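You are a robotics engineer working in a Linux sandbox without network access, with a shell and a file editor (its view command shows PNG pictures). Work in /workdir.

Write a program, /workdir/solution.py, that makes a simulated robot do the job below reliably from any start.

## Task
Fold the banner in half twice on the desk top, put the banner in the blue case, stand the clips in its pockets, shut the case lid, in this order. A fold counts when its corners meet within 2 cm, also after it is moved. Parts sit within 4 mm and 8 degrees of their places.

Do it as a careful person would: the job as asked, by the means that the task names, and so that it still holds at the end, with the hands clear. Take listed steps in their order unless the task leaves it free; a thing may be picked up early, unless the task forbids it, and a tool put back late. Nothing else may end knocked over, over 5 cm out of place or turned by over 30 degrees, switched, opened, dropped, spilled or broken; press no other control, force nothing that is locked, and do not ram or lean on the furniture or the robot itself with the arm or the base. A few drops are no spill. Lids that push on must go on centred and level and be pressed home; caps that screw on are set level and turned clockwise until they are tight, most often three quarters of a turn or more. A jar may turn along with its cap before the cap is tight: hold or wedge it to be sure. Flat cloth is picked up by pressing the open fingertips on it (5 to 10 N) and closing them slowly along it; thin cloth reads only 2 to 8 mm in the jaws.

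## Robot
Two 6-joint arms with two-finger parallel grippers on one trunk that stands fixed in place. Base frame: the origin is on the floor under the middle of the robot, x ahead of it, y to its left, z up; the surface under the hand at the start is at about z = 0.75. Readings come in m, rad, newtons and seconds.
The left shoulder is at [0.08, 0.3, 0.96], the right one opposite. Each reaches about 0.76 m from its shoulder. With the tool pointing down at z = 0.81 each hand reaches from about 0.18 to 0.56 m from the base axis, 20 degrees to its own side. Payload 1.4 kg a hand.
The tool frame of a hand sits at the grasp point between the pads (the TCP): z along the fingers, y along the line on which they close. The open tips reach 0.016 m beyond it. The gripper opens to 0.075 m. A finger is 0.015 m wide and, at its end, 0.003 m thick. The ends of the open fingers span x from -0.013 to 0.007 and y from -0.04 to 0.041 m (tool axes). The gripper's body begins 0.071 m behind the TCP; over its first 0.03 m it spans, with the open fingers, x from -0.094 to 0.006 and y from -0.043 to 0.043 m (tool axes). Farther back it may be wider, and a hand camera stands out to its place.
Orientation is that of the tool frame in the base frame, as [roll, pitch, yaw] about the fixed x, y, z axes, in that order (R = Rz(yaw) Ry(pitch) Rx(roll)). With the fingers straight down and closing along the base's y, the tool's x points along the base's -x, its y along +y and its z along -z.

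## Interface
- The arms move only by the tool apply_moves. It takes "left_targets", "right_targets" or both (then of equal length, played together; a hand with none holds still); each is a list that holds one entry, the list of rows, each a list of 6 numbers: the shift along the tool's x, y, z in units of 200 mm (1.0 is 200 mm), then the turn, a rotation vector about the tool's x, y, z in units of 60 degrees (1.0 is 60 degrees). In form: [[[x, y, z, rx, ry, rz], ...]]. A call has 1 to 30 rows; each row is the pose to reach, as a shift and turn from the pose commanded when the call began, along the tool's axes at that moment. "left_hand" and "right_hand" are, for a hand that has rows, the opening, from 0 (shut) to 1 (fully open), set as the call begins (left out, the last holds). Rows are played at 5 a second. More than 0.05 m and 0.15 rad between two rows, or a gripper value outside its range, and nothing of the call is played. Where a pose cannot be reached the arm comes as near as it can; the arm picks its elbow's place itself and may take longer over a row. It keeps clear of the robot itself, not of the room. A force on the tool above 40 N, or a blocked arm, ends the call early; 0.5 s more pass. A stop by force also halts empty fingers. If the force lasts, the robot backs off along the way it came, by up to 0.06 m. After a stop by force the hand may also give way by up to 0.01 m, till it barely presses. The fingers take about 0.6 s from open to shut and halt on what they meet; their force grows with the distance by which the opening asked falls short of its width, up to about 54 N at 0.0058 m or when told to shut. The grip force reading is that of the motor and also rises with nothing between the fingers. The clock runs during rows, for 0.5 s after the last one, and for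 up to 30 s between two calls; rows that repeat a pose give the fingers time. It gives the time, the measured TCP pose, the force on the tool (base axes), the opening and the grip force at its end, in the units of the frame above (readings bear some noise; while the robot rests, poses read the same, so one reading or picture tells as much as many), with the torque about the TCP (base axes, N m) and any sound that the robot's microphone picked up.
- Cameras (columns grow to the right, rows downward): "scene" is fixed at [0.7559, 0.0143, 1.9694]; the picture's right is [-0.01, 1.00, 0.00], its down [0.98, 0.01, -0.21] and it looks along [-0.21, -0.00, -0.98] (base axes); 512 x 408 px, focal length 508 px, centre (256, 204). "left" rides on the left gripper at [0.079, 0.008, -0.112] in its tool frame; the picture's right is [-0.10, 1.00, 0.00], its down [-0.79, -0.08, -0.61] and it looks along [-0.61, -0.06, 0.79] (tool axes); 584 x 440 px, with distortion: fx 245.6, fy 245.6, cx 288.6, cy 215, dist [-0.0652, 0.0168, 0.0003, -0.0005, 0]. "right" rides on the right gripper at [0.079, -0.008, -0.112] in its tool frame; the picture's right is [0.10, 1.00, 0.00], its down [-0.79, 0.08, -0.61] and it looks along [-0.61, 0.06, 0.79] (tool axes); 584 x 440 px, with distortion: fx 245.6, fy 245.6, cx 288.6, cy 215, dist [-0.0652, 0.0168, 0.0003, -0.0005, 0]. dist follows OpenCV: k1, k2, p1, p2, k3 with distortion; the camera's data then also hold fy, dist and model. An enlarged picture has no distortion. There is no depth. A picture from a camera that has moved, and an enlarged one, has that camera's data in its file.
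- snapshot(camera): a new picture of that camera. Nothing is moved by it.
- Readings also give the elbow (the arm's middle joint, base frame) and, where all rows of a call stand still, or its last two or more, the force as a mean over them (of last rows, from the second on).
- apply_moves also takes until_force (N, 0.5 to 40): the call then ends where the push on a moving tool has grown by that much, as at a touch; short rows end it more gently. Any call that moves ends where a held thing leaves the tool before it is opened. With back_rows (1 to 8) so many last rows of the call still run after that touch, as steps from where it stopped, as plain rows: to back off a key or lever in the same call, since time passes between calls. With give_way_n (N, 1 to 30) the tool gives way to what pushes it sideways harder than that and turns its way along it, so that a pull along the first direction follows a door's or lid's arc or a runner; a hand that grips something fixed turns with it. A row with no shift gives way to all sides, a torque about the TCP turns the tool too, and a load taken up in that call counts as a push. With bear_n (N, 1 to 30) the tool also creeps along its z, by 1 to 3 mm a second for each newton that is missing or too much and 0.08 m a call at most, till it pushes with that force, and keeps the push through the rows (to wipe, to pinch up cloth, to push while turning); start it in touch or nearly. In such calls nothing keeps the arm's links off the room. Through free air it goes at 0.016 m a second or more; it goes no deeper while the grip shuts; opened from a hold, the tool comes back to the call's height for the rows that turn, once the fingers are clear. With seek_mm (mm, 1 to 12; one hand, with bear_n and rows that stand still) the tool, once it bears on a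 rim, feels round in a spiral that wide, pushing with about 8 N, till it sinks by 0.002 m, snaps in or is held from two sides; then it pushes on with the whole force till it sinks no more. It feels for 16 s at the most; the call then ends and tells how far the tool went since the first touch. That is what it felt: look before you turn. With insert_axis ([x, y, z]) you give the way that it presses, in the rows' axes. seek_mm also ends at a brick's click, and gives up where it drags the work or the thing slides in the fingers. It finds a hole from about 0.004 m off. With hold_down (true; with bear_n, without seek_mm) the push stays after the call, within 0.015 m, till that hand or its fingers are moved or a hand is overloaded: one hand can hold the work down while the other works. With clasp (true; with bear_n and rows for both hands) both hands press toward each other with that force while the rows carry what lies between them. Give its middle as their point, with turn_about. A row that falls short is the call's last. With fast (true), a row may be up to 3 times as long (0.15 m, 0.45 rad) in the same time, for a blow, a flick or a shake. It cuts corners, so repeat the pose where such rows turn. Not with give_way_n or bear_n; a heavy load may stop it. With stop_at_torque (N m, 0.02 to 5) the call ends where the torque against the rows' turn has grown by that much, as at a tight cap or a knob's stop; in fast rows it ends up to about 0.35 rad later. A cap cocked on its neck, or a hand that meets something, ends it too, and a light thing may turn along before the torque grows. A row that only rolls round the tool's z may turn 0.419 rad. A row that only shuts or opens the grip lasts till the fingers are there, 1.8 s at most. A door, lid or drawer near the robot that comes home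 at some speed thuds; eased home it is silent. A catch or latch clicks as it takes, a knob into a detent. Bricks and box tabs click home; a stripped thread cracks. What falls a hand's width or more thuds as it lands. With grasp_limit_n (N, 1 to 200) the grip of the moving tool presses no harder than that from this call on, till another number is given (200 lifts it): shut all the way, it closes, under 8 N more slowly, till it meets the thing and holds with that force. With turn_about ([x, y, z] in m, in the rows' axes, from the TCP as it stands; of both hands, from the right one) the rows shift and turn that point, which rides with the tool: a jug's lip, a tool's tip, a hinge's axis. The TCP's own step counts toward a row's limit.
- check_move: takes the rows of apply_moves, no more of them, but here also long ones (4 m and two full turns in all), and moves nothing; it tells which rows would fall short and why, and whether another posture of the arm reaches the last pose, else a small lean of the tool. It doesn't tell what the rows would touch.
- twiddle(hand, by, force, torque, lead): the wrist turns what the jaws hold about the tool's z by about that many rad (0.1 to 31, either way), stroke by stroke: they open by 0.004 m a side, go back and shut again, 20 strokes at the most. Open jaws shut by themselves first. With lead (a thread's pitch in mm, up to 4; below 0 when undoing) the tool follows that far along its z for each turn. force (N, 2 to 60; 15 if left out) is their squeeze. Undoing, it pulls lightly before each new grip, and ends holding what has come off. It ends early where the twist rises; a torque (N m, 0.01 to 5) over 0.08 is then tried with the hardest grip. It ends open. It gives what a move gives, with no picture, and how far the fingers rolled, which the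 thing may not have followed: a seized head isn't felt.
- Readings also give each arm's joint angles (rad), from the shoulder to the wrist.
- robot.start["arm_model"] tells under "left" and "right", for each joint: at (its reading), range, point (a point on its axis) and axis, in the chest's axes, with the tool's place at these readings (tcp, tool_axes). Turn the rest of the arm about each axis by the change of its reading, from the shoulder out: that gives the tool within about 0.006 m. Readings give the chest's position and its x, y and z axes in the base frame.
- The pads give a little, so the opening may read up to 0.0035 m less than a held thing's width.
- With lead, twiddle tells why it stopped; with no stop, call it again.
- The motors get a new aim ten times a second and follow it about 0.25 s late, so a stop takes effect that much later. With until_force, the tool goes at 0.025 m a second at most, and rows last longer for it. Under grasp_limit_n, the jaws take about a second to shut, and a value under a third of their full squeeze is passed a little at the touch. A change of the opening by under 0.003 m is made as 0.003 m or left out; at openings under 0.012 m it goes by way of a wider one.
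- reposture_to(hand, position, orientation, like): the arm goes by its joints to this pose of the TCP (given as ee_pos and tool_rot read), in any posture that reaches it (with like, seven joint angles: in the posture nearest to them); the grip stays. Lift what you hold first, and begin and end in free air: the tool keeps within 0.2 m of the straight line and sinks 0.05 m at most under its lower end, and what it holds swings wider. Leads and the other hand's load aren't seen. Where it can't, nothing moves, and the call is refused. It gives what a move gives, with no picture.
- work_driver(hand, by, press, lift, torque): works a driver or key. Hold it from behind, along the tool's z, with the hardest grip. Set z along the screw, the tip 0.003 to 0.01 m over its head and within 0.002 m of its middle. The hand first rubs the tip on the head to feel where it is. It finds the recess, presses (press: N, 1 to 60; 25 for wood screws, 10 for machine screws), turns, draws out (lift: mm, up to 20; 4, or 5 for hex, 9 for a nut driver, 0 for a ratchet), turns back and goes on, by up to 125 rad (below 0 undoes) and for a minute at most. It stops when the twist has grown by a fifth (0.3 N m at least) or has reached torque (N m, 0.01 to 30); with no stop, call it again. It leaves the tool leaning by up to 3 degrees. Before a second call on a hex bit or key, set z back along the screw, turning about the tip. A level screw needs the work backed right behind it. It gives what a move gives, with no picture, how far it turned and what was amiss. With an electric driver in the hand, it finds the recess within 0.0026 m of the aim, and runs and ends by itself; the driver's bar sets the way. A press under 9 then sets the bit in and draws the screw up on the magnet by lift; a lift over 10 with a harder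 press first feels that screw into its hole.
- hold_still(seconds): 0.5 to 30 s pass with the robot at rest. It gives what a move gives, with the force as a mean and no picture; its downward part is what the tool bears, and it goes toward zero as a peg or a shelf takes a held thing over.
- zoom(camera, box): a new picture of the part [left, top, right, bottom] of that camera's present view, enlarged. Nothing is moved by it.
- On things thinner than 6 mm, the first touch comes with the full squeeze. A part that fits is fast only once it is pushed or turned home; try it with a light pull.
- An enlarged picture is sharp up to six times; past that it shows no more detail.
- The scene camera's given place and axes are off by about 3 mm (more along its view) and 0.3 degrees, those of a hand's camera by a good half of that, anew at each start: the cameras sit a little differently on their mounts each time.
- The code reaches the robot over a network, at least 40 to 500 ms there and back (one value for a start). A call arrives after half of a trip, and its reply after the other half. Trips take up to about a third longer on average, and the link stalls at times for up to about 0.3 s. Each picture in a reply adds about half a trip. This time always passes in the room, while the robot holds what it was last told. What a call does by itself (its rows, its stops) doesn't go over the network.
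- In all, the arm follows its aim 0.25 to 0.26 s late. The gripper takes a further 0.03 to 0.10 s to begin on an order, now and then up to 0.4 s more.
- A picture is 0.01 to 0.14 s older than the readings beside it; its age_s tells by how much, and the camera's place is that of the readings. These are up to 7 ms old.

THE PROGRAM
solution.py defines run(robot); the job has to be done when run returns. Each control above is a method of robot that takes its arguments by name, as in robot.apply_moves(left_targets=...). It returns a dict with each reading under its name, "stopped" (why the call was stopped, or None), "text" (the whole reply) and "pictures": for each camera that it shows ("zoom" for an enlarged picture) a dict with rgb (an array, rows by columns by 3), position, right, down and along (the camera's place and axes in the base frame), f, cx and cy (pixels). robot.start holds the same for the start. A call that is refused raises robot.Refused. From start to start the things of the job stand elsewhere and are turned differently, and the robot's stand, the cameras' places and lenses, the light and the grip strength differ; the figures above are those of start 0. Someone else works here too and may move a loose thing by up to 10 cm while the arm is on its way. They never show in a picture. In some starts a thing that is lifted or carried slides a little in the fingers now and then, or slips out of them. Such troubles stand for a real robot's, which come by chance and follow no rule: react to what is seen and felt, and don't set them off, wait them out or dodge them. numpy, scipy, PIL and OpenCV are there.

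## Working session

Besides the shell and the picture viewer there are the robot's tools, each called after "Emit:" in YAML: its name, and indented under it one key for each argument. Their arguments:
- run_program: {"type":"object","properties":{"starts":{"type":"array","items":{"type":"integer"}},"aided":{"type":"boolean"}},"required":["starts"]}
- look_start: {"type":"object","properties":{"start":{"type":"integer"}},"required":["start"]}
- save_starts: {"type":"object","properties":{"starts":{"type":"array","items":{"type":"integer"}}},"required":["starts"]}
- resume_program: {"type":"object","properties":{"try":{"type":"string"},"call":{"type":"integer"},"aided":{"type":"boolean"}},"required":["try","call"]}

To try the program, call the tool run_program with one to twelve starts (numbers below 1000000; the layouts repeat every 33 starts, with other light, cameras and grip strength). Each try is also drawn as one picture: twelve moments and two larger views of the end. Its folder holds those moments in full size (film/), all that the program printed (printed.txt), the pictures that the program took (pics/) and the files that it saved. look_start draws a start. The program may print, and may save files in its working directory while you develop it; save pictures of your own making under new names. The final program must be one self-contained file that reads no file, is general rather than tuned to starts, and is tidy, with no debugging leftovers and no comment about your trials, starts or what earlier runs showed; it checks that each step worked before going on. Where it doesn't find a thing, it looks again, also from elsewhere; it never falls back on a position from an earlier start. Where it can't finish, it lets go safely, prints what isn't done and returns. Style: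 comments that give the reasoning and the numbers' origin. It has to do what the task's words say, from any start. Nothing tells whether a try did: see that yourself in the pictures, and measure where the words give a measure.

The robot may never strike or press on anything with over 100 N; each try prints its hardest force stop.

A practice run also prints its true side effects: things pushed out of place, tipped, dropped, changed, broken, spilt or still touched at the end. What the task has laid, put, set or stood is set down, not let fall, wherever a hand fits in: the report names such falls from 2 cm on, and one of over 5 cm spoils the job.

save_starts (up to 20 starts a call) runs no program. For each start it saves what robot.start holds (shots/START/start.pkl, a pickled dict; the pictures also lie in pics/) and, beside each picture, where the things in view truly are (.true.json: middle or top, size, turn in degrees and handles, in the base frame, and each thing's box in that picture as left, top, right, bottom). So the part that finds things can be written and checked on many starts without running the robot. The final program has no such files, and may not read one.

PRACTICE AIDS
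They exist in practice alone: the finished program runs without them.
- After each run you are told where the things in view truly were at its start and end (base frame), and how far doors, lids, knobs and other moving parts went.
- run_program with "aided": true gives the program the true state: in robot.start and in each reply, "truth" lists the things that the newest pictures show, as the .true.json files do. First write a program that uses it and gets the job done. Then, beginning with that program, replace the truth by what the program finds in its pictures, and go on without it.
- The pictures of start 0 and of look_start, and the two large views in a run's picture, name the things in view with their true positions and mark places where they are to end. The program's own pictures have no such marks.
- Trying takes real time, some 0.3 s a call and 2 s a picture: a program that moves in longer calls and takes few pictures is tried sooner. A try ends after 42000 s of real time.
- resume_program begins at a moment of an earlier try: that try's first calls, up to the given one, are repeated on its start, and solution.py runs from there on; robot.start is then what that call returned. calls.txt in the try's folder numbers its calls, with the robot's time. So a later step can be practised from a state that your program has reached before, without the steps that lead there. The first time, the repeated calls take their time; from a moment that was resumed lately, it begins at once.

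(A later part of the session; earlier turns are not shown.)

```bash
cd /workdir; cat dev/dbg.py | sed -n 1,320p
```

```text
_job=run
import time as _time, pickle as _pickle
_T0=_time.time()
_A=[None]
def log(*x):
    t=_A[0].state['time'] if _A[0] else 0
    with open('log.txt','a') as f: print(f"[{t}|{_time.time()-_T0:.0f}]",*x,file=f)
def thing(r,name): return [t for t in r.get('truth',[]) if t['name']==name]
def show(a,tag,hands=HANDS):
    _A[0]=a
    for h in hands:
        p,R=a.pose(h)
        log(tag,h[0],p.round(3),'err',np.round((p-a.aim[h][0])*1000).astype(int),np.round(np.degrees(turn_between(a.aim[h][1],R))).astype(int),'F',a.state[h+'_force'],'gap',a.gap(h),(a.state['stopped'] or '')[:90])
def mm(v): return str(np.round(np.asarray(v)*1000).astype(int).tolist()).replace(' ','')
def corners(r):
    t=thing(r,'banner')
    return np.array(t[0]['own_corners']) if t else None
def ban(r,tag=''):
    t=thing(r,'banner')
    if t:
        C=np.array(t[0]['own_corners'])
        log('  ban',tag,mm(C-[0,0,.75]),t[0].get('lies_open'),mm(t[0]['top_z']-.75),mm([norm(C[i]-C[(i+1)%4]) for i in range(4)])); return C
def hung(s,tag,hand='left'):
    s.eyes.robot.snapshot(camera='scene'); C=corners(s.eyes.robot.last)
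    if C is not None and tag in('single','taut'): log('  ',tag,[mm(np.linalg.norm(C-fingertips(s.arms.pose(h)),axis=1)/10) for h in ([hand] if tag=='single' else HANDS)])
    elif C is not None: log('  ',tag,mm((C-s.arms.pose(hand)[0])/10),mm([norm(C[i]-C[(i+1)%4]) for i in range(4)]))
def proj0(c,p):
    d=np.array(p)-c['position']; z=d@c['along']
    return np.array([c['cx']+c['f']*(d@c['right'])/z,c['cy']+c['f']*(d@c['down'])/z])
def zoom_at(robot,c,p,half):
    u=proj0(c,p); r=half*c['f']/((np.array(p)-c['position'])@c['along'])
    box=[max(0,int(u[0]-r)),max(0,int(u[1]-r)),min(512,int(u[0]+r)),min(408,int(u[1]+r))]
    return robot.zoom(camera='scene',box=box)
def lean(hand,p,yaw=None,tmin=0.0,room=0.2):
    o=outward(hand,p)
    for t in np.arange(tmin,1.5,0.05):
        R=tool(o if yaw is None else yaw,t,o)
        if joint_room(hand,np.array(p),R)>room: return np.array(p),R
    log('unreachable',hand,p); return np.array(p),tool(o if yaw is None else yaw,0.6,o)
import re as _re
CAP=[400]
class TimeUp(BaseException): pass
class Spy:
    "keeps the truth of the last picture"
    def __init__(s,r): s.r=r; s.start=r.start; s.last=r.start; s.Refused=r.Refused; s.n=0; s.t=0; s.ex=''
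    def __getattr__(s,k):
        f=getattr(s.r,k)
        def g(*a,**kw):
            out=f(*a,**kw); s.n+=1
            s.t=out.get('time',getattr(s,'t',0))
            if out.get('pictures'): s.last=out
            for t in out.get('truth') or []:
                if t['name']=='blue case':
                    c=np.array([*t['centre'][:2],t['yaw']*.002]); o=vars(s).setdefault('c0',c)
                    if norm(c-o)>.004: s.c0=c; log('CASE MOVED',mm(c[:2]-o[:2]),round((c[2]-o[2])/.002))
            if out.get('stopped'): log('STOP',out['stopped'].split(';')[0].replace('stopped in ','').replace('the force on the tool passed its limit at','FORCE')[:70],*([] if 'left the tool' in out['stopped'] else [(out[h+'_ee_pos'],out[h+'_force'],np.round(out[h+'_joint angles'],2).tolist(),len(kw.get(h+'_targets',[[]])[0]),np.round(kw.get(h+'_targets',[[[0]]])[0][-1],2).tolist()) for h in HANDS if h+' hand' in out['stopped']]))
            if k not in('snapshot','zoom'):
                ex=[l for l in out.get('text','').splitlines() if l.strip() and not _re.match(r'(time|left_|right_|chest|stopped)',l) and 'stopped in row' not in l and 'joints allow' not in l and 'stops so far' not in l]
                if ex and ' '.join(ex)!=getattr(s,'ex',''): s.ex=' '.join(ex); log('TEXT',s.n,s.ex[:330])
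            if s.t>CAP[0]: raise TimeUp()
            return out
        return g
def run(robot):
    import traceback
    try: main(Spy(robot))
    except TimeUp: log('TIME UP')
    except Exception: log(traceback.format_exc()[-900:])
_N=[0]
def save_view(v,label=''):
    im=np.ascontiguousarray(v.camera.sample(v.camera.rgb,v.chart.points)[...,::-1])
    px=lambda p:tuple(int(round(x)) for x in ((p-v.chart.low)/v.chart.cell)[::-1])
    if v.found:
        for p in v.line[::3]: cv2.circle(im,px(p),0,(0,255,0),-1)
        for t in v.tips:
            col=(0,255,255)
            for e in t.edges: cv2.line(im,px(t.place),px(t.place+e*0.02),col,1)
            cv2.putText(im,f'{np.degrees(t.angle):.0f}',px(t.place-0.016*t.inward),0,0.6,col,2)
    cv2.putText(im,label+f' A={v.area:.3f}',(3,im.shape[0]-8),0,0.7,(255,255,255),2)
    _N[0]+=1; cv2.imwrite(f'view{_N[0]:02d}.jpg',im)
CK={}
def checkpoint(tag,a,e,extra=None):
    A={k:v for k,v in vars(a).items() if k!='robot'}; A['state']={k:v for k,v in a.state.items() if k not in('pictures','truth')}
    E={k:v for k,v in vars(e).items() if k not in('robot','arms','overview','case','first_case')}
    ov=dict(vars(e.overview)); ov['rgb']=e.overview.rgb.shape
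    _pickle.dump(dict(n=a.robot.n,A=A,E=E,ov=ov,case=vars(e.case),first=vars(e.first_case),extra=extra,t=a.robot.t),open(f'ck_{tag}.pkl','wb'))
    log('checkpoint',tag,a.robot.n)
def restore(robot):
    import base64
    cks=[_pickle.loads(base64.b64decode(v)) for v in CK.values()]
    c=min(cks,key=lambda c:abs(c['t']-robot.start['time'])); log('restored',c['n'],c['t'],robot.start['time'])
    def mk(cls,d): o=cls.__new__(cls); vars(o).update(d); return o
    a=mk(Arms,{'shift':{h:np.zeros(3) for h in HANDS},'clicks':0,'adrift':set(),**c['A']}); a.robot=robot; e=mk(Eyes,c['E']); e.robot,e.arms=robot,a
    e.overview=mk(Camera,c['ov']); e.overview.rgb=np.zeros(c['ov']['rgb'],np.uint8); e.case=mk(Case,c['case']); e.first_case=mk(Case,c['first'])
    robot.n=c['n']; _A[0]=a; robot.extra=c['extra']
    return a,e
def begin(robot):
    if CK and robot.start.get('time',1)>0: return restore(robot)
    a=Arms(robot); _A[0]=a; e=Eyes(robot,a)
    a.follow({k:[(a.aim[k][0]+[0,0,0.04],a.aim[k][1]),PARKED[k]] for k in HANDS},speed=0.4)
    Crew(a,e).locate_case(); calibrate(e); checkpoint('cal',a,e)
    return a,e
def start_no():
    import os,re
    return os.getcwd()
def which(robot):
    "layout number from the truth"
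    b=thing(robot.start,'banner')[0]['own_corners'][0]
    return min(LAYOUTS,key=lambda k:norm(np.array(LAYOUTS[k])-b))
def tclips(robot): log('  true',[(t['centre'],t['yaw'],t['tilt']) for t in robot.last.get('truth',[]) if 'clip' in t['name'] or t['name']=='blue case'])
LAYOUTS={0: [0.41, 0.13, 0.774], 1: [0.371, 0.095, 0.752], 2: [0.264, 0.204, 0.766], 3: [0.355, 0.111, 0.76], 4: [0.384, 0.037, 0.776], 5: [0.43, -0.028, 0.779], 6: [0.461, 0.215, 0.751], 7: [0.455, 0.172, 0.764], 8: [0.339, 0.218, 0.768], 9: [0.455, 0.103, 0.768], 10: [0.451, 0.269, 0.766], 11: [0.374, 0.198, 0.764], 12: [0.416, 0.285, 0.763], 13: [0.463, 0.358, 0.768], 14: [0.434, 0.213, 0.751], 15: [0.409, 0.361, 0.765], 16: [0.43, -0.039, 0.76], 17: [0.359, 0.042, 0.765], 18: [0.434, 0.183, 0.754], 19: [0.412, 0.157, 0.77], 20: [0.351, 0.272, 0.754], 21: [0.394, 0.184, 0.766], 22: [0.449, 0.252, 0.764], 23: [0.359, 0.181, 0.765], 24: [0.354, 0.311, 0.776], 25: [0.341, 0.253, 0.765], 26: [0.44, 0.336, 0.768], 27: [0.438, 0.376, 0.759], 28: [0.355, 0.179, 0.762], 29: [0.404, -0.034, 0.76], 30: [0.4, 0.203, 0.773], 31: [0.424, 0.162, 0.751], 32: [0.388, 0.235, 0.758]}
def dbg_view(v,s): save_view(v); ban(s.eyes.robot.last)
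def dbg_hung(s,*a): hung(s,*a)
_V={}
def dbg_near(v,hand): _V[hand]=v
def dbg_corner(ex,c,hand):
    v=_V[hand]
    log('  corner',hand[0],'exp',mm(ex.place),'got',c and (mm(c.place-ex.place),mm(c.missing)))
    im=np.ascontiguousarray(v.camera.sample(v.camera.rgb,v.chart.points)[...,::-1])
    px=lambda p:tuple(int(round(x)) for x in ((p-v.chart.low)/v.chart.cell)[::-1])
    if v.found:
        for p in v.line[v.seen][::3]: cv2.circle(im,px(p),0,(0,255,0),-1)
    cv2.circle(im,px(ex.place),2,(255,255,0),-1)
    if c: cv2.circle(im,px(c.place),2,(0,0,255),-1)
    _N[0]+=1; cv2.imwrite(f'corner{_N[0]:02d}.jpg',im)
def dbg_pinch(s,ps,tag):
    a=s.arms
    for p in ps:
        q,R=a.pose(p.hand); t=fingertips((q,R))-fingertips(p.pose(0))
        p.note=(getattr(p,'note','') if tag!='press' else '')+f" {tag} {1000*t[:2]@p.closing:.0f},{1000*t[:2]@across(p.closing):.0f},{1000*t[2]:.0f}"
        if tag=='up': log('pinch',p.hand[0],mm(p.tip.place),f'ang {np.degrees(p.tip.angle):.0f} yaw {np.degrees(p.yaw):.0f} tilt {p.tilt:.1f} askew {np.degrees(np.arccos(min(1,p.closing@p.tip.inward))):.0f}',p.note,'gap',a.gap(p.hand))
        if tag=='up': s.eyes.robot.snapshot(camera=p.hand)
def inlane(C,lane): return mm([[*lane.local(c[:2]-lane.origin),c[2]-.75] for c in C])
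def dbg_release(s,tag,lane,places):
    a=s.arms
    if tag in('down','open','pinched'):
        for h in HANDS:
            if stride(a.aim[h],PARKED[h])>.01: s.eyes.robot.snapshot(camera=h)
    C=corners(s.eyes.robot.last)
    if tag=='down': log('  tips',[(inlane([fingertips(a.pose(h))],lane),places and mm(lane.local(fingertips(a.pose(h))[:2]-places[h])),round(np.degrees(yaw_of(a.pose(h)[1])-lane.slant)),round(float(np.arccos(-a.pose(h)[1][2,2])),2)) for h in HANDS])
    if C is not None: log('  ',tag,inlane(C,lane))
def truth_now(s):
    s.eyes.robot.snapshot(camera='scene'); return corners(s.eyes.robot.last)
def dbg_halves(s,tag,lane):
    C=truth_now(s)
    if C is None: return
    m=(fingertips(s.arms.pose('left'))+fingertips(s.arms.pose('right')))/2
    log('  ',tag,mm([[*lane.local((c-m)[:2]),(c-m)[2]] for c in C]),'span',mm(s.span()))
def dbg_single(s,hand,lane):
    C=truth_now(s); s.eyes.robot.snapshot(camera=hand)
    if C is None: return
    m=fingertips(s.arms.pose(hand)); log('   hung1',mm([[*lane.local((c-m)[:2]),(c-m)[2]] for c in C]),'gap',s.arms.gap(hand))
def dbg_fold(s,n,lane):
    C=corners(s.eyes.robot.last)
    if C is None: return True
    if n==1:
        i=np.argsort(C[:,:2]@lane.left); e=[]
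        for k in (i[2:],i[:2]):
            k=k[np.argsort(C[k,2])]; e.append(C[k[1]]-C[k[0]])
        worst=max(map(norm,e)); log('FOLD1 true',mm(worst),'top-bottom l,r',[mm([*lane.local(x[:2]),x[2]]) for x in e],inlane(C,lane))
    else:
        worst=max(norm(p-q) for p in C for q in C); log('FOLD%d true'%n,mm(worst),inlane(C,lane))
    checkpoint(f'fold{n}',s.arms,s.eyes,(lane.origin,lane.slant))
    s.worst=worst
    if n<3:
        save_view(lane.view,f"{s.arms.state['time']:.0f} F{n} {1000*worst:.0f}")
        for k in ([0,1] if n==1 else [int(lane.near[1].place[0]<lane.near[0].place[0])]): shot2(s.eyes,lane.near[k],f'{s.arms.state["time"]:.0f} F{n} {1000*worst:.0f}')
    return worst<(.06 if n==1 else .09)
def dbg_pocket(s,pocket):
    T=s.eyes.robot.last.get('truth',[]); c=[t for t in T if t['name']=='blue case']
    cl=[t for t in T if 'clip' in t['name']]
    if cl:
        q=s.arms.pose('right')[0]; t=min(cl,key=lambda t:norm(np.array(t['centre'])-q))
        o=np.array(c[0]['centre'][:2]) if c else s.case.place
        log('    true',mm(np.array(t['centre'])-[o[0]+POCKET_X,o[1]+pocket,.769]),t['yaw'],t['tilt'],c and (c[0]['centre'][:2],c[0]['yaw']),'F',s.arms.state['right_force'])
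def dbg_steps(s,pocket,steps):
    if not getattr(s,'stepwise',False): yield steps; return
    for part in (steps[:2],steps[2:3],steps[3:4],steps[4:]):
        yield part
        if part[-1] is not steps[-1]: s.eyes.robot.snapshot(camera='right'); dbg_pocket(s,pocket)
def dbg_lid(s,tag,shift):
    s.eyes.robot.snapshot(camera='right'); a=s.arms
    log('lid',tag,'shift',mm(shift),'err',mm(a.pose('right')[0]-a.aim['right'][0]),'gap',a.gap('right'),a.state['right_force'],[(t['name'],t.get('now'),t.get('centre')) for t in s.eyes.robot.last.get('truth',[]) if t['name'] in('case lid','blue case')])
def dbg_seated(s,pocket):
    cam=s.eyes.from_hand('right'); case=s.eyes.case_from('right',cam); dbg_pocket(s,pocket)
    if case: seated_in(cam,*case,pocket)
_K=[0]
def shot(e,hand,p,r,tag):
    "zoomed picture round p with the true corners drawn in"
    robot=e.robot
    if hand=='scene':
        cam=e.scene(box_corners(np.array(p)-[r,r,0],np.array(p)+[r,r,0.01]))
    else:
        a=e.arms; c0=e.from_hand(hand); u=np.clip(c0.pixels(np.array(p)),r,[584-r,440-r])
        cam=Camera(robot.zoom(camera=hand,box=[int(u[0]-r),int(u[1]-r),int(u[0]+r),int(u[1]+r)])['pictures']['zoom'])
        (ra,rx),(pt,ax)=a.reading(hand),a.pose(hand)
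        cam=cam.moved(np.append(pt-ra,turn_between(rx,ax)),ra); cam=cam.moved((e.mount_error[hand].reshape(2,3)@ax.T).ravel(),pt)
    im=np.clip(cam.rgb[...,::-1]*1.4,0,255).astype(np.uint8).copy(); C=ban(robot.last,tag)
    for c in ([] if C is None else C):
        u,v=(tuple(int(x) for x in np.clip(cam.pixels(q),-999,1999)) for q in (c,at(c,0))); cv2.circle(im,u,3,(0,0,255),-1); cv2.line(im,u,v,(0,255,0),1)
    cv2.putText(im,tag,(3,22),0,.7,(0,255,255),2); _K[0]+=1; cv2.imwrite(f'shot{_K[0]:02d}.jpg',im); return C
def shot2(e,t,tag):
    global log
    keep,log=log,lambda *x:None
    try: shot(e,'scene',at(t.place+0.025*t.inward,0),0.06,tag)
    finally: log=keep
def dbg_view(v,s): save_view(v,f"{s.arms.state['time']:.0f}")
def dbg_sheet(s,sheet):
    C=corners(s.eyes.robot.last)
    if C is None or sheet.view.area<.06: return
    i=np.argsort(C[:,:2]@sheet.ahead); out=[]
    for k in (i[:2],i[2:]):
        for j in k[np.argsort(-C[k,:2]@sheet.left)]: out.append(f'{j}:'+mm([*sheet.local(C[j,:2]-sheet.origin),C[j,2]-.75]))
    log('  TRUE',' '.join(out))
def dbg_enough(s,sheet,turns): return turns>=getattr(s,'enough',9) and s.is_open(sheet)
def dbg_keel(s,tag,strip):
    o=strip.point(0.1); cam=s.eyes.scene(box_corners(at(o,0)-[.17,.25,0],at(o,0)+[.17,.25,.01])); C=corners(s.eyes.robot.last)
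    _K[0]+=1; im=np.clip(cam.rgb[...,::-1]*1.3,0,255).astype(np.uint8).copy(); cv2.putText(im,tag,(3,22),0,.7,(0,255,255),2); cv2.imwrite(f'shot{_K[0]:02d}.jpg',im)
    if C is not None: log('  keel',tag,inlane(C,strip),[s.arms.gap(h) for h in HANDS])
def dbg_hover(s,hand):
    s.eyes.robot.snapshot(camera=hand)

def dbg_fold(s,n,lane,*size):
    if not lane: log('FOLD%d not laid'%n); return
    C=corners(s.eyes.robot.last); worst=-.001; neat=size and lane.is_neat(*size)
    if C is not None and n==1:
        i=np.argsort(C[:,:2]@lane.left); e=[]
        for k in (i[2:],i[:2]):
            k=k[np.argsort(C[k,2])]; e.append(C[k[1]]-C[k[0]])
        worst=max(map(norm,e)); log('FOLD1 true',mm(worst),neat,'top-bottom l,r',[mm([*lane.local(x[:2]),x[2]]) for x in e],inlane(C,lane))
    elif C is not None:
        worst=max(norm(p-q) for p in C for q in C); log('FOLD%d true'%n,mm(worst),neat,inlane(C,lane))
    checkpoint(f'fold{n}_{s.arms.robot.n}',s.arms,s.eyes,(lane.origin,lane.slant))
    if n<3: save_view(lane.view,f"{s.arms.state['time']:.0f} F{n} {1000*worst:.0f}")

def dbg_print(p): return [round(float(p.view.printed(p,(a,a+.04),(-.06,.06))),2) for a in (0,.04,.08,.12,.16)]
_ai=Arms.__init__
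def _ai2(s,r): _A[0]=None; _ai(s,r); _A[0]=s
Arms.__init__=_ai2
_f1=Folder.fold_once
def _f2(s,k): checkpoint(f'flat_{s.arms.robot.n}',s.arms,s.eyes); return _f1(s,k)
Folder.fold_once=_f2
_sc=ClipHands.stand_clips
def _sc2(s): checkpoint('stowed',s.arms,s.eyes); _sc(s); checkpoint('clips',s.arms,s.eyes)
ClipHands.stand_clips=_sc2


def dbg_slide(s,ps):
    for p in ps:
        if p.scoop and len(ps)==1 and p.tip.angle>3:
            t=fingertips(s.arms.pose(p.hand))-fingertips(p.pose(0)); p.note+=f" {1000*(t[:2]@p.closing+s.arms.gap(p.hand)/2-p.opening/2):.0f}"
def dbg_spread(s,tag,lane):
    C=corners(s.eyes.robot.last)
    if C is not None: log('  ',tag,mm(max(norm(p-q) for p in C for q in C)),inlane(C,lane))

_tr=Folder.take_ridge
def _tr2(s,k):
    r=_tr(s,k); dbg_keel(s,k.hand,k.ridge); return r
Folder.take_ridge=_tr2

def dbg_stowed(s):
    c=s.case; shot(s.eyes,'scene',c.point([-.03,.085,.006]),.05,'stowed')

def dbg_light(s,hands):
    a=s.arms
    if not all(s.holds(h,PINCHED) for h in hands): return ''
    a.grip(dict.fromkeys(hands,0.0),grasp_limit_n=4,wait=2,despite=(LOST,)); g=[a.gap(h) for h in hands]
    a.grip(dict.fromkeys(hands,0.0),grasp_limit_n=30,despite=(LOST,)); return f'light {g} again {[a.gap(h) for h in hands]}'
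LIGHT=[False]
def dbg_nip(s,ps,tag):
    a=s.arms
    for p in ps:
        t=a.pose(p.hand)[0]-a.aim[p.hand][0]
        p.note=getattr(p,'note','')+f" {tag} {1000*t[:2]@p.closing:.0f},{1000*t[:2]@across(p.closing):.0f},{1000*t[2]:.0f}"
        if tag=='risen' and (LIGHT[0] or len(ps)==1): s.eyes.robot.snapshot(camera=p.hand)
        if tag!='risen':
            log('pleat',p.hand[0],mm(p.tip.place),f'yaw {np.degrees(p.yaw):.0f} tilt {p.tilt:.1f}',p.note,'gap',a.gap(p.hand)); p.note=''
            if LIGHT[0] or len(ps)==1: s.eyes.robot.snapshot(camera=p.hand)
    if tag=='nipped' and LIGHT[0]: log('  ',dbg_light(s,[p.hand for p in ps]))
def _lit(f):
    def g(s,*k):
        LIGHT[0]=True
        try: return f(s,*k)
        finally: LIGHT[0]=False
    return g
Folder.fold_once=_lit(Folder.fold_once); Spreader.unfold=_lit(Spreader.unfold)


def dbg_close(s,hand,tag):
    im=s.eyes.robot.zoom(camera=hand,box=[199,105,379,249])['pictures']['zoom']['rgb']
    im=np.clip(im[::-1,::-1,::-1]*1.35,0,255).astype(np.uint8); cv2.imwrite(f"close_{s.arms.state['time']:06.1f}_{hand[0]}_{tag}.jpg",im)
def dbg_ridge(s,edge,strip,widths):
    if not strip: log('RIDGE',edge,'not held'); return
    C=corners(s.eyes.robot.last); log('  keel rid'+str(edge),C is not None and inlane(C,strip),[0,0],'seen',mm(widths-strip.widths()))
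    save_view(strip.view,f"{s.arms.state['time']:.0f} ridge{edge}")
def dbg_hover(s,hand): dbg_close(s,hand,'h')
CLOSE=[False]
_dp=dbg_pinch
def dbg_pinch(s,ps,tag):
    _dp(s,ps,tag)
    if CLOSE[0]: dbg_close(s,'left',tag)
def dbg_nip(s,ps,tag):
    a=s.arms
    for p in ps:
        t=a.pose(p.hand)[0]-a.aim[p.hand][0]
        p.note=getattr(p,'note','')+f" {tag} {1000*t[:2]@p.closing:.0f},{1000*t[:2]@across(p.closing):.0f},{1000*t[2]:.0f}"
        if tag!='risen':
            log('pleat',p.hand[0],mm(p.tip.place),f'yaw {np.degrees(p.yaw):.0f} tilt {p.tilt:.1f}',mm([p.opening,p.stroke]),p.note,'gap',a.gap(p.hand),dbg_light(s,[p.hand]) if CLOSE[0] else ''); p.note=''
        if LIGHT[0] and tag=='risen' or CLOSE[0]: dbg_close(s,p.hand,tag)
_pl=ClothHands.pleat
def _pl2(s,ps):
    CLOSE[0]=len(ps)==1 and ps[0].tip.inward[0]>0
    try: return _pl(s,ps)
    finally: CLOSE[0]=False
ClothHands.pleat=_pl2
_hv=ClothHands.hover
def _hv2(s,ps):
    r=_hv(s,ps)
    if CLOSE[0]: dbg_close(s,'left','hover')
    return r
ClothHands.hover=_hv2
```

```bash
cd /workdir; grep -n "log(\|dbg_" src/20_pictures.py src/25_fitting.py src/27_models.py src/45_calibration.py; cat src/27_models.py
```

```text
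src/20_pictures.py:53:    logs = np.log(cv2.GaussianBlur(rgb.astype(np.float32), (0, 0), 0.6) + 6)
src/45_calibration.py:70:        log('cal scene', (change[:3]*1000).round(1), np.degrees(change[3:]).round(2), round(found, 2))
src/45_calibration.py:84:            log('cal', hand, (change[:3]*1000).round(1), np.degrees(change[3:]+guess[3:]).round(2), round(found, 2))
src/45_calibration.py:96:        log('cal clips', len(clips), (change[:3]*1000).round(1), np.degrees(change[3:]).round(2), round(found, 2))
# ---------------------------------------------------------------------------------------------
# The case and the clips
# ---------------------------------------------------------------------------------------------

# The case's own frame lies on the desk under its middle, with x toward the hinge.
# The sizes were measured by fitting these boxes to pictures from many sides.
CASE_HALF, CASE_INSIDE, CASE_RIM, CASE_FLOOR = 0.1277, 0.125, 0.044, 0.004
FRAME_TOP, DIVIDER_X = 0.015, (-0.0675, -0.0625)
BAY_X = (DIVIDER_X[1] + CASE_INSIDE) / 2  # the middle of the banner's part of the case
POCKET_X, POCKET_YS, POCKET_HALF = -0.0962, (-0.09, -0.03, 0.03, 0.09), (0.0137, 0.0212)
HINGE = np.array([0.131, 0.0, 0.046])
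LID_OPEN, LID_LENGTH = np.radians(105), 0.258
TAB_END, TAB_HALF = 0.28, 0.03
CLIP_HALF, CLIP_HEIGHT, CLIP_WALL = (0.02, 0.0125), 0.03, 0.004


def case_body():
    """Floor, divider, walls, rounded corners and the grey frame. The pockets' edges show at the frame's top."""
    outer, inner, end, foot = CASE_HALF, CASE_INSIDE, 0.122, 0.004
    boxes = [([-inner, -inner, 0.003], [inner, inner, CASE_FLOOR], 1),
             ([DIVIDER_X[0], -inner, foot], [DIVIDER_X[1], inner, FRAME_TOP + 0.002], 1)]
    for near, far in ((-outer, -inner), (inner, outer)):
        boxes += [([near, -end, foot], [far, end, CASE_RIM], 1), ([-end, near, foot], [end, far, CASE_RIM], 1)]
    for x, y in product((-0.124, 0.124), repeat=2):
        boxes.append(([x - 0.0022, y - 0.0022, foot], [x + 0.0022, y + 0.0022, CASE_RIM], 1))
    front, back = POCKET_X - POCKET_HALF[0], POCKET_X + POCKET_HALF[0]
    for near, far in ((-inner, front), (back, DIVIDER_X[0])):
        boxes.append(([near, -inner, CASE_FLOOR], [far, inner, FRAME_TOP], 0))
    cuts = [-inner] + [y + side * POCKET_HALF[1] for y in POCKET_YS for side in (-1, 1)] + [inner]
    boxes += [([front, cuts[k], CASE_FLOOR], [back, cuts[k + 1], FRAME_TOP], k % 2) for k in range(len(cuts) - 1)]
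    return Solid.of(boxes, 0.007)


CASE_BODY = case_body()
# The lid as it lies when shut, seen from the hinge.
CASE_LID = Solid.of([([-LID_LENGTH, -0.1272, -0.002], [-0.001, 0.1272, 0.002], 1)], 0.007)


class Case:
    """Where the case stands and how far its lid is open."""

    def __init__(self, x, y, yaw, lid=LID_OPEN):
        self.place, self.yaw, self.lid = np.array([x, y]), yaw, lid

    def point(self, local):
        return at(self.place, 0) + np.asarray(local) @ yawed(self.yaw).T

    def local(self, points):
        return (np.asarray(points) - at(self.place, 0)) @ yawed(self.yaw)

    def solid(self):
        return (CASE_BODY + CASE_LID.placed(HINGE, turn([0, self.lid, 0]))).placed(at(self.place, 0), yawed(self.yaw))

    def on_lid(self, radius, y=0.0, above=0.0):
        """The point of the lid this far from the hinge."""
        return self.point(HINGE + turn([0, self.lid, 0]) @ [-radius, y, above])

    def clearance(self, hand, pose, walls=True):
        """How far the arm stays from the lid, and from the case's body."""
        middles, radii = arm_spheres(hand, pose)
        local = self.local(middles)
        from_hinge = (local - HINGE) @ turn([0, self.lid, 0])
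        beyond = [np.abs(from_hinge + [TAB_END / 2, 0, 0]) - [TAB_END / 2, CASE_HALF, 0.004]]
        if walls:
            beyond.append(np.abs(local) - [CASE_HALF, CASE_HALF, CASE_RIM])
        return float((np.linalg.norm(np.maximum(beyond, 0), axis=-1) - radii).min())


# A clip is a channel that is open upward and at its ends; its frame lies under its middle, x along it.
CLIP = Solid.of([([-CLIP_HALF[0], near, 0], [CLIP_HALF[0], far, top], 1) for near, far, top in (
    (-CLIP_HALF[1], CLIP_WALL - CLIP_HALF[1], CLIP_HEIGHT), (CLIP_HALF[1] - CLIP_WALL, CLIP_HALF[1], CLIP_HEIGHT),
    (CLIP_WALL - CLIP_HALF[1], CLIP_HALF[1] - CLIP_WALL, CLIP_WALL))], 0.003)
```

```bash
cd /workdir; ls runs | tail -30; grep -h -A2 "  in \[" runs/051*/log.txt | cut -c1-150 | head -40; echo; for f in runs/*/log.txt; do grep -h -A3 "  in \[" $f | grep "seated" ; done | awk '{print $NF}' | sort -n | tr '\n' ' '
```

```text
046_start4
046_start5
046_start6
047_start2
048_start35
048_start42
048_start43
048_start44
048_start45
048_start46
048_start48
048_start50
048_start53
048_start57
048_start58
048_start62
049_start7
050_start7
051_start66
051_start68
051_start70
051_start73
051_start76
051_start79
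051_start81
051_start82
051_start86
051_start88
051_start90
051_start93
[602.5|4810]   in [0,0,2] [1.2, 2.7, 3.6]
[605.8|4826]   case from hand [1,-1,1] [0.4 0.3 0.4] 0.67
[605.8|4826]     true [0,0,0] -90.0 0 ([0.385, -0.265], -90.0) F [-0.1, 1.3, -2.7]
--
[652.9|4983]   in [1,-1,-1] [1.6, 2.3, 0.8]
[655.4|4991]   case from hand [1,-1,0] [ 0.3 -0.2  0.3] 0.75
[655.4|4991]     true [-1,-1,0] 90.0 0 ([0.385, -0.265], -90.0) F [-0.2, 0.8, -2.8]
--
[703.0|5155]   in [0,3,-1] [2.6, 1.5, -1.4]
[705.5|5165]   case from hand [1,-2,-1] [ 0.4 -0.2 -0. ] 0.78
[705.5|5165]     true [-1,-1,0] 89.0 0 ([0.385, -0.265], -90.0) F [0.6, -0.6, -1.8]
--
[773.5|5382]   in [0,4,-1] [2.9, 1.7, 0.3]
[776.2|5392]   case from hand [1,-2,-1] [-0.3  0.1  0.1] 0.93
[776.2|5392]     true [-1,0,0] 89.0 0 ([0.385, -0.265], -90.0) F [0.3, -0.1, -2.5]
--
[617.5|5057]   in [2,0,-1] [3.9, -3.2, 0.4]
[620.5|5068]   case from hand [0,-1,-1] [ 0.1 -0.5 -0.1] 0.82
[620.5|5068]     true [-1,1,0] -91.0 0 ([0.485, -0.465], -90.0) F [-1.3, -0.6, -3.9]
--
[666.5|5225]   in [1,0,-1] [3.8, -3.9, 1.7]
[669.8|5236]   case from hand [-1,-1,-1] [ 0.2 -0.5 -0.1] 0.87
[669.8|5236]     true [-1,1,0] -90.0 0 ([0.485, -0.465], -90.0) F [0.1, -1.3, -2.3]
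--
[715.1|5387]   in [-1,-5,-2] [4.1, -2.5, -1.3]
[717.6|5396]   case from hand [0,0,-2] [ 0.1 -0.7  0.2] 0.81
[717.6|5396]     true [-1,1,0] -90.0 0 ([0.485, -0.465], -90.0) F [0.5, 0.2, -2.0]
--
[762.9|5541]   in [-1,-3,-1] [3.5, -2.2, 0.2]
[766.2|5550]   case from hand [0,2,-3] [-0.3 -0.7  0. ] 0.87
[766.2|5550]     true [0,1,0] -90.0 0 ([0.485, -0.465], -90.0) F [1.5, 0.3, -2.3]
--
[484.4|3743]   in [1,0,1] [2.1, -3.0, 0.8]
[487.2|3753]   case from hand [-1,0,-2] [-0.1 -0.7 -0. ] 0.69
[487.2|3753]     true [-1,1,0] 90.0 0 ([0.435, -0.515], -90.0) F [0.2, -0.6, -2.4]
--
[535.4|3948]   in [0,-1,0] [3.0, -3.0, 1.6]
[537.9|3958]   case from hand [-1,1,-3] [ 0.  -0.5  0.1] 0.83
[537.9|3958]     true [-1,1,0] -90.0 0 ([0.435, -0.515], -90.0) F [-0.1, 0.5, -2.2]
--

0.72 0.72 0.73 0.73 0.73 0.75 0.75 0.75 0.75 0.75 0.76 0.76 0.76 0.77 0.77 0.77 0.77 0.77 0.77 0.77 0.77 0.77 0.79 0.79 0.82 0.82 0.83 0.84 0.84 0.85 0.85 0.86 0.86 0.87 0.88 0.88 0.9 0.91 0.91 0.91 0.92 0.92 0.93 0.93 0.93 0.93 0.93 0.95 0.95 0.96 
```

```bash
cd /workdir; f=$(ls -d runs/051*82*); echo $f; tail -22 $f/log.txt | cut -c1-200
```

```text
runs/051_start82
[617.3|4257] pick r [304,41] yaw 58 tilt 0 twist 3.1 off [1,-2,1]
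[618.8|4261] gap 0.0242
[624.9|4284]   case from hand [-2,1,-2] [-0.  -0.6  0.1] 0.9
[624.9|4284]   seat [-5.2  0.6 34. ] [ 0.6 -2.8  0.1] 0.98 off [-1,-3,46]
[624.9|4284]     true [-1,-1,47] 90.0 1 ([0.435, -0.515], -90.0) F [-0.6, 0.7, 1.0]
[628.4|4297]   case from hand [-2,1,-3] [ 0.6 -0.3 -0.3] 0.95
[628.4|4297]   seat [-4.9  0.9 33.2] [ 0.4 -2.7 -0.5] 0.96 off [-6,-3,22]
[628.4|4297]     true [-2,0,23] 90.0 12 ([0.435, -0.515], -90.0) F [-0.3, -0.1, 2.3]
[638.5|4349]   in [-1,-3,-1] [1.8, -2.3, 3.9]
[641.0|4359]   case from hand [0,1,-5] [-0.1 -0.9  0.5] 0.85
[641.0|4359]     true [1,1,0] 90.0 0 ([0.435, -0.515], -90.0) F [0.9, 0.2, -2.3]
[641.0|4359]   seated -0.09 [ 1.  -0.3] 1 0.83
[643.3|4365] case [436,-516] [  0.2 104.9] 0.73
[643.3|4366]   seated 0.09 [-1.1  1.9] -2 0.66
[643.3|4367]   seated 0.03 [-1.4  1.9] -1 0.63
[643.3|4367]   seated -0.03 [0.1 2.4] -1 0.64
[643.3|4367] clips at case [0.09, 0.03, -0.03] []
[643.3|4368] clips []
[648.9|4380] clips []
[653.6|4392] clips []
[658.2|4404] clips []
[663.2|4418] clips []
```

```bash
cd /workdir; for d in runs/051_*; do echo "== $d"; grep -E "pleat l.*\[(6[0-9]|5[0-9]|4[0-9]),[0-9]+\]|keel rid|FOLD2|FLATT" $d/log.txt | awk '/FOLD1/{next} {print}' | sed -E 's/\|[0-9]+\]/]/; s/ press.*nipped [-0-9,]+//; s/yaw [-0-9]+ //; s/\[\[.*\]\] \[0, 0\]//' | grep -v "\[60,36\] gap.*xx" | tail -n +1 | cut -c1-110 | grep -B2 -A1 -E "keel rid|FOLD2" | grep -v "^--" | head -14; done | cut -c1-100 | head -120
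```

```text
== runs/051_start66
[550.9] pleat l [452,310] tilt 0.0 [60,36]  gap 0.0019 
[585.7] pleat l [507,140] tilt 0.0 [60,36]  gap 0.0018 
[591.4]   keel rid0  seen [39,10]
[610.6] pleat l [362,137] tilt 0.0 [58,24]  gap 0.0022 light [0.0025] again [0.0022]
[616.8]   keel rid1  seen [40,36]
[700.9] FLATTENED [410,419] 0
[715.2] pleat l [514,149] tilt 0.0 [60,36]  gap 0.0022 
[721.8]   keel rid0  seen [37,18]
[738.5] pleat l [365,146] tilt 0.0 [50,16]  gap 0.0032 light [0.0051] again [0.004]
[744.5]   keel rid1  seen [42,32]
== runs/051_start68
[315.9] pleat l [414,396] tilt 0.0 [60,36]  gap 0.002 
[352.3] pleat l [502,158] tilt 0.0 [60,36]  gap 0.002 
[358.4]   keel rid0  seen [37,14]
[376.5] pleat l [355,157] tilt 0.0 [54,20]  gap 0.002 light [0.0022] again [0.002]
[382.5]   keel rid1  seen [46,24]
[397.4] FLATTENED [413,425] 3
[412.8] pleat l [516,173] tilt 0.0 [58,34]  gap 0.0022 
[418.9]   keel rid0  seen [40,13]
[436.5] pleat l [365,171] tilt 0.0 [55,21]  gap 0.0031 light [0.0036] again [0.0031]
[442.6]   keel rid1  seen [48,31]
[530.8]    FOLD2 148 12 [[11,-83,2],[16,-84,9],[22,-80,1],[12,-79,1]]
== runs/051_start70
[397.8] pleat l [502,155] tilt 0.0 [60,36]  gap 0.002 
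[432.3] pleat l [499,19] tilt 0.1 [60,36]  gap 0.0022 
[438.4]   keel rid0  seen [33,21]
[458.6] pleat l [352,20] tilt 0.0 [47,13]  gap 0.0036 light [0.0062] again [0.0036]
[464.8]   keel rid1  seen [40,36]
[547.9]    FOLD2 148 12 [[23,-75,1],[13,-74,2],[12,-79,3],[20,-73,4]]
== runs/051_start73
== runs/051_start76
[561.4] pleat l [514,335] tilt 0.0 [60,36]  gap 0.002 
[599.8] pleat l [498,188] tilt 0.0 [60,36]  gap 0.0023 
[606.5]   keel rid0  seen [32,16]
[626.9] pleat l [348,188] tilt 0.0 [52,18]  gap 0.003 light [0.0046] again [0.0036]
[634.0]   keel rid1  seen [42,34]
[682.4] FLATTENED [411,421] 1
[696.6] pleat l [506,197] tilt 0.0 [60,36]  gap 0.0026 
[703.4]   keel rid0  seen [36,16]
[725.6] pleat l [358,198] tilt 0.0 [52,18]  gap 0.0129 light [0.0145] again [0.0125]
[745.3] FLATTENED [410,424] 3
[760.0] pleat l [514,204] tilt 0.0 [60,36]  gap 0.002 
[766.7]   keel rid0  seen [58,22]
[788.3] pleat l [372,210] tilt 0.0 [46,12]  gap 0.0125 light [0.0145] again [0.0125]
== runs/051_start79
[460.3] pleat l [441,460] tilt 0.0 [60,36]  gap 0.002 
[493.3] pleat l [490,250] tilt 0.0 [60,36]  gap 0.0022 
[499.3]   keel rid0  seen [28,18]
[515.4] pleat l [341,251] tilt 0.0 [50,16]  gap 0.0033 light [0.004] again [0.0033]
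[521.0]   keel rid1  seen [35,41]
[602.5]    FOLD2 150 17 [[4,-39,9],[10,-36,2],[12,-42,2],[19,-37,1]]
== runs/051_start81
[422.0] pleat l [480,441] tilt 0.0 [60,36]  gap 0.002 
[458.8] pleat l [508,207] tilt 0.0 [60,36]  gap 0.002 
[469.0]   keel rid0  seen [42,21]
[483.6] pleat l [361,205] tilt 0.0 [47,13]  gap 0.0022 light [0.0024] again [0.0022]
[489.1]   keel rid1  seen [52,37]
[568.5]    FOLD2 178 107 [[23,-94,1],[-25,-7,1],[-32,-2,1],[22,-72,14]]
[777.4] pleat l [434,535] tilt 0.0 [60,36]  gap 0.002 
== runs/051_start82
[252.5] pleat l [452,170] tilt 0.0 [60,36]  gap 0.0018 
[286.8] pleat l [500,-31] tilt 0.3 [60,36]  gap 0.0023 
[293.6]   keel rid0  seen [30,23]
[311.5] pleat l [358,-33] tilt 0.0 [45,11]  gap 0.0036 light [0.0052] again [0.0039]
[318.4]   keel rid1  seen [31,36]
[409.7]    FOLD2 153 12 [[7,-83,2],[13,-82,3],[18,-87,1],[15,-88,2]]
== runs/051_start86
[441.7] pleat l [445,386] tilt 0.0 [60,36]  gap 0.002 
[477.6] pleat l [501,178] tilt 0.0 [60,36]  gap 0.0022 
[488.1]   keel rid0  seen [33,11]
[504.8] pleat l [354,175] tilt 0.0 [57,23]  gap 0.002 light [0.0023] again [0.002]
[512.5]   keel rid1  seen [38,22]
[526.9] FLATTENED [413,425] 4
[540.3] pleat l [512,186] tilt 0.0 [60,36]  gap 0.0022 
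[546.2]   keel rid0  seen [39,15]
[567.7] pleat l [365,182] tilt 0.0 [53,19]  gap 0.0127 light [0.0144] again [0.0127]
[585.2] FLATTENED [410,432] 8
[599.3] pleat l [520,194] tilt 0.0 [60,36]  gap 0.0023 
[605.2]   keel rid0  seen [39,13]
[621.3] pleat l [372,194] tilt 0.0 [55,21]  gap 0.0125 light [0.0145] again [0.0126]
== runs/051_start88
[355.4] pleat l [502,383] tilt 0.0 [60,36]  gap 0.0021 
[395.7] pleat l [503,181] tilt 0.0 [60,36]  gap 0.0021 
[402.6]   keel rid0  seen [34,18]
[426.5] pleat l [353,185] tilt 0.0 [50,16]  gap 0.0038 light [0.0051] again [0.0042]
[433.9]   keel rid1  seen [40,37]
[534.5]    FOLD2 150 10 [[6,-66,2],[11,-64,3],[13,-73,1],[9,-67,1]]
== runs/051_start90
== runs/051_start93
[402.1] pleat l [456,388] tilt 0.0 [60,36]  gap 0.002 
[440.7] pleat l [512,180] tilt 0.0 [60,36]  gap 0.002 
[447.1]   keel rid0  seen [36,20]
[465.9] pleat l [363,182] tilt 0.0 [48,14]  gap 0.0027 light [0.0048] again [0.0037]
[472.3]   keel rid1  seen [39,37]
[564.7]    FOLD2 149 11 [[11,-75,5],[9,-73,2],[10,-75,1],[19,-77,1]]
```

```bash
cd /workdir; cat dev/lib.py | head -60; sed -n 1,50p src/20_pictures.py; cat dev/seq.sh
```

```text
import glob,json,pickle,os,sys
exec(''.join(open(f).read() for f in sorted(glob.glob('/workdir/src/*.py')))+open('/workdir/dev/dbg.py').read())
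np.set_printoptions(precision=4,suppress=True,linewidth=200)
def log(*x): print(*x)
def load(png):
    d=json.load(open(png[:-4]+'.json')); d['rgb']=cv2.imread(png)[...,::-1].copy(); c=Camera(d); c.hidden=np.zeros(c.rgb.shape[:2],bool); return c
# ---------------------------------------------------------------------------------------------
# Pictures
# ---------------------------------------------------------------------------------------------


class Camera:
    """A picture together with the place that it was taken from."""

    def __init__(self, picture):
        self.rgb = np.asarray(picture["rgb"])
        self.position = np.array(picture["position"], float)
        self.axes = np.array([picture["right"], picture["down"], picture["along"]], float).T
        self.focal = np.array([picture["f"], picture.get("fy", picture["f"])], float)
        # The given centre counts from the picture's corner, the pixel indices from a pixel's middle.
        self.centre = np.array([picture["cx"], picture["cy"]], float) - 0.5
        self.lens = np.array(picture.get("dist", np.zeros(5)), float)

    def moved(self, change, pivot):
        """This camera shifted by change[:3] and turned about the pivot by change[3:]."""
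        camera, spin = copy(self), turn(change[3:])
        camera.position, camera.axes = pivot + spin @ (self.position - pivot) + change[:3], spin @ self.axes
        return camera

    def pixels(self, points):
        local = (np.asarray(points) - self.position) @ self.axes
        depth = np.maximum(local[..., 2], 1e-3)
        x, y = np.clip(local[..., 0] / depth, -3, 3), np.clip(local[..., 1] / depth, -3, 3)
        k1, k2, p1, p2, k3 = self.lens
        r2 = x * x + y * y
        radial = 1 + r2 * (k1 + r2 * (k2 + r2 * k3))
        bent = np.stack([x * radial + 2 * p1 * x * y + p2 * (r2 + 2 * x * x),
                         y * radial + p1 * (r2 + 2 * y * y) + 2 * p2 * x * y], -1)
        return bent * self.focal + self.centre

    def rays(self, pixels):
        flat = ((np.asarray(pixels, float) - self.centre) / self.focal).reshape(-1, 1, 2)
        straight = cv2.undistortPoints(flat, np.eye(3), self.lens).reshape(-1, 2)
        return np.column_stack([straight, np.ones(len(straight))]) @ self.axes.T

    def on_plane(self, pixels, height):
        rays = self.rays(pixels)
        reach = (DESK_Z + height - self.position[2]) / np.minimum(rays[:, 2], -1e-3)
        return (self.position + rays * reach[:, None])[:, :2]

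    def sample(self, image, points, outside=0):
        """The values of an image of this camera where the points (an array of rows and columns) show."""
        where = self.pixels(points).astype(np.float32)
        return cv2.remap(image, where[..., 0], where[..., 1], cv2.INTER_LINEAR, borderValue=(outside,) * 4)


#!/bin/bash
# seq.sh RUN: event sequence per start
for d in /workdir/runs/$1_start*; do echo -n "${d##*start}: "; grep -E "FOLD[123] |UNFOLD|FLATTENED|RIDGE|DRAW|Traceback|CASE MOVED|checkpoint (stowed|clips)|ROUND" $d/log.txt | sed -E 's/^\[([0-9]+)\.[0-9]\|[0-9]+\] */\1 /; s/ top-bottom.*//; s/ \[\[.*//; s/ROUND //; s/checkpoint //; s/ true//; s/FLATTENED.*/flat/; s/FOLD/F/; s/ True/+/; s/ False/-/; s/diagonal/D/; s/turn/t/; s/UNF(OLD)?/U/; s/^[0-9]+ (t|U|flat)/\1/' | tr '\n' ';' ; echo; done
```

```bash
cd /workdir; for d in runs/051_* runs/048_*; do grep -E "light \[0" $d/log.txt | grep "pleat l" | sed -E "s/^\[([0-9]+)[^]]*\] pleat l/${d##*start} \1/; s/ again.*//" ; done | cut -c1-170
```

```text
66 610 [362,137] yaw 3 tilt 0.0 [58,24]  press 1,1,0 shut 3,1,-0 risen -2,-2,1 nipped -3,-3,1 gap 0.0022 light [0.0025]
66 738 [365,146] yaw 3 tilt 0.0 [50,16]  press 1,1,0 shut 4,0,0 risen 0,1,1 nipped -1,-3,1 gap 0.0032 light [0.0051]
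68 376 [355,157] yaw 3 tilt 0.0 [54,20]  press -1,-2,1 shut -5,-1,1 risen 0,-1,-0 nipped 0,0,0 gap 0.002 light [0.0022]
68 436 [365,171] yaw 2 tilt 0.0 [55,21]  press -1,-2,1 shut -5,-2,1 risen 1,0,1 nipped 2,2,2 gap 0.0031 light [0.0036]
70 458 [352,20] yaw 1 tilt 0.0 [47,13]  press 0,-2,0 shut -3,-2,-0 risen -2,0,-1 nipped -1,-0,-1 gap 0.0036 light [0.0062]
76 626 [348,188] yaw 1 tilt 0.0 [52,18]  press -1,-2,-1 shut -4,-2,-1 risen -1,-1,0 nipped 1,1,0 gap 0.003 light [0.0046]
76 725 [358,198] yaw 1 tilt 0.0 [52,18]  press -1,-2,-1 shut -5,-2,-1 risen -1,-2,-1 nipped -1,-3,-1 gap 0.0129 light [0.0145]
76 788 [372,210] yaw 2 tilt 0.0 [46,12]  press -0,-1,-1 shut -3,-1,-1 risen 1,1,2 nipped -0,1,2 gap 0.0125 light [0.0145]
79 515 [341,251] yaw 1 tilt 0.0 [50,16]  press -0,-2,1 shut -4,-1,1 risen 0,-1,2 nipped -0,-1,1 gap 0.0033 light [0.004]
81 483 [361,205] yaw 5 tilt 0.0 [47,13]  press -2,-0,-1 shut -2,-0,-1 risen -1,-2,-0 nipped -1,-3,1 gap 0.0022 light [0.0024]
82 311 [358,-33] yaw 1 tilt 0.0 [45,11]  press -1,1,2 shut -2,2,1 risen 2,3,3 nipped 1,2,2 gap 0.0036 light [0.0052]
86 504 [354,175] yaw 5 tilt 0.0 [57,23]  press -1,-2,-1 shut -6,-2,1 risen 1,-0,-1 nipped 1,2,0 gap 0.002 light [0.0023]
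86 567 [365,182] yaw 2 tilt 0.0 [53,19]  press 0,-1,-1 shut -3,-1,-1 risen 0,-1,-1 nipped 1,1,0 gap 0.0127 light [0.0144]
86 621 [372,194] yaw 1 tilt 0.0 [55,21]  press 1,1,-1 shut 7,0,-2 risen 0,1,0 nipped -0,-0,1 gap 0.0125 light [0.0145]
88 426 [353,185] yaw 1 tilt 0.0 [50,16]  press -1,1,-0 shut 2,1,-0 risen -1,1,-1 nipped 0,1,-2 gap 0.0038 light [0.0051]
93 465 [363,182] yaw 2 tilt 0.0 [48,14]  press -0,-5,1 shut 1,-2,1 risen -0,1,1 nipped -1,1,1 gap 0.0027 light [0.0048]
```

```bash
cd /workdir; grep -h -B1 -A1 "STOWED" runs/051_*/log.txt runs/048_*/log.txt | grep -v "^--" | sed -E 's/^\[[^]]*\] *//' | cut -c1-170 | sed -E 's/sheet \[[^]]*\] //; s/ A 0.*//' | head -60
```

```text
-1.52 w 148 d [213,209,206,209,210] ext [213,151] corners [('1', 90), ('3', 91)]
STOWED x [-52,101] y [-108,109] rim [107,123]
FOLD3 true 10 True [[4,-73,7],[4,-69,13],[1,-74,5],[2,-73,6]]
-1.51 w 145 d [208,204,201,200,203] ext [208,151] corners [('2', 89), ('1', 93)]
STOWED x [-45,108] y [-108,103] rim [96,106]
FOLD3 true 10 True [[1,-76,5],[-1,-73,5],[0,-76,7],[6,-68,9]]
-1.33 w 148 d [191,213,211,210,210] ext [216,149] corners [('8', 93), ('0', 92)]
STOWED x [-42,125] y [-114,112] rim [125,124]
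FOLD3 true 10 False [[-2,-72,11],[3,-71,7],[0,-74,5],[5,-68,5]]
-1.53 w 155 d [209,208,206,207,209] ext [210,155] corners [('2', 89), ('8', 87)]
STOWED x [-51,109] y [-107,106] rim [92,109]
FOLD3 true 12 True [[-1,-69,6],[3,-67,7],[9,-77,5],[8,-76,5]]
-1.5 w 151 d [208,207,207,208,209] ext [209,153] corners [('2', 89), ('1', 90)]
STOWED x [-59,99] y [-109,108] rim [106,115]
FOLD3 true 13 True [[1,-72,7],[5,-68,8],[0,-79,5],[0,-73,6]]
-1.58 w 148 d [215,213,210,211,212] ext [215,151] corners [('2', 89), ('2', 91)]
STOWED x [-46,107] y [-113,103] rim [106,124]
FOLD3 true 5 True [[1,-71,9],[0,-72,8],[-2,-74,6],[1,-73,5]]
-1.44 w 145 d [211,222,225,229,186] ext [229,159] corners [('4', 101), ('13', 83)]
STOWED x [-61,114] y [-130,105] rim [110,123]
FOLD3 true 29 False [[-2,-55,6],[26,-64,6],[19,-71,5],[1,-62,5]]
-1.55 w 149 d [206,209,210,214,215] ext [217,153] corners [('2', 92), ('4', 90)]
STOWED x [-49,107] y [-111,106] rim [104,124]
FOLD3 true 12 True [[4,-75,5],[-1,-68,6],[2,-74,6],[8,-76,6]]
-1.35 w 147 d [214,219,223,222,207] ext [223,159] corners [('7', 93), ('16', 92)]
STOWED x [-61,129] y [-132,102] rim [117,118]
FOLD3 true 38 False [[23,-76,27],[2,-55,15],[-2,-57,5],[25,-73,7]]
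-1.51 w 151 d [203,207,212,213,171] ext [214,163] corners [('1', 100), ('7', 87)]
STOWED x [-46,124] y [-108,108] rim [124,124]
FOLD3 true 14 False [[7,-69,12],[4,-73,6],[6,-74,5],[18,-75,5]]
-1.58 w 134 d [208,215,230,240,212] ext [241,167] corners [('7', 88), ('0', 109)]
STOWED x [-66,100] y [-129,111] rim [97,124]
FOLD3 true 71 False [[-9,-71,6],[54,-82,30],[43,-89,27],[-10,-60,6]]
-1.57 w 149 d [207,207,206,207,208] ext [208,150] corners [('3', 88), ('3', 89)]
STOWED x [-39,111] y [-108,101] rim [108,103]
FOLD3 true 5 True [[0,-73,8],[0,-71,7],[1,-75,6],[3,-74,5]]
```

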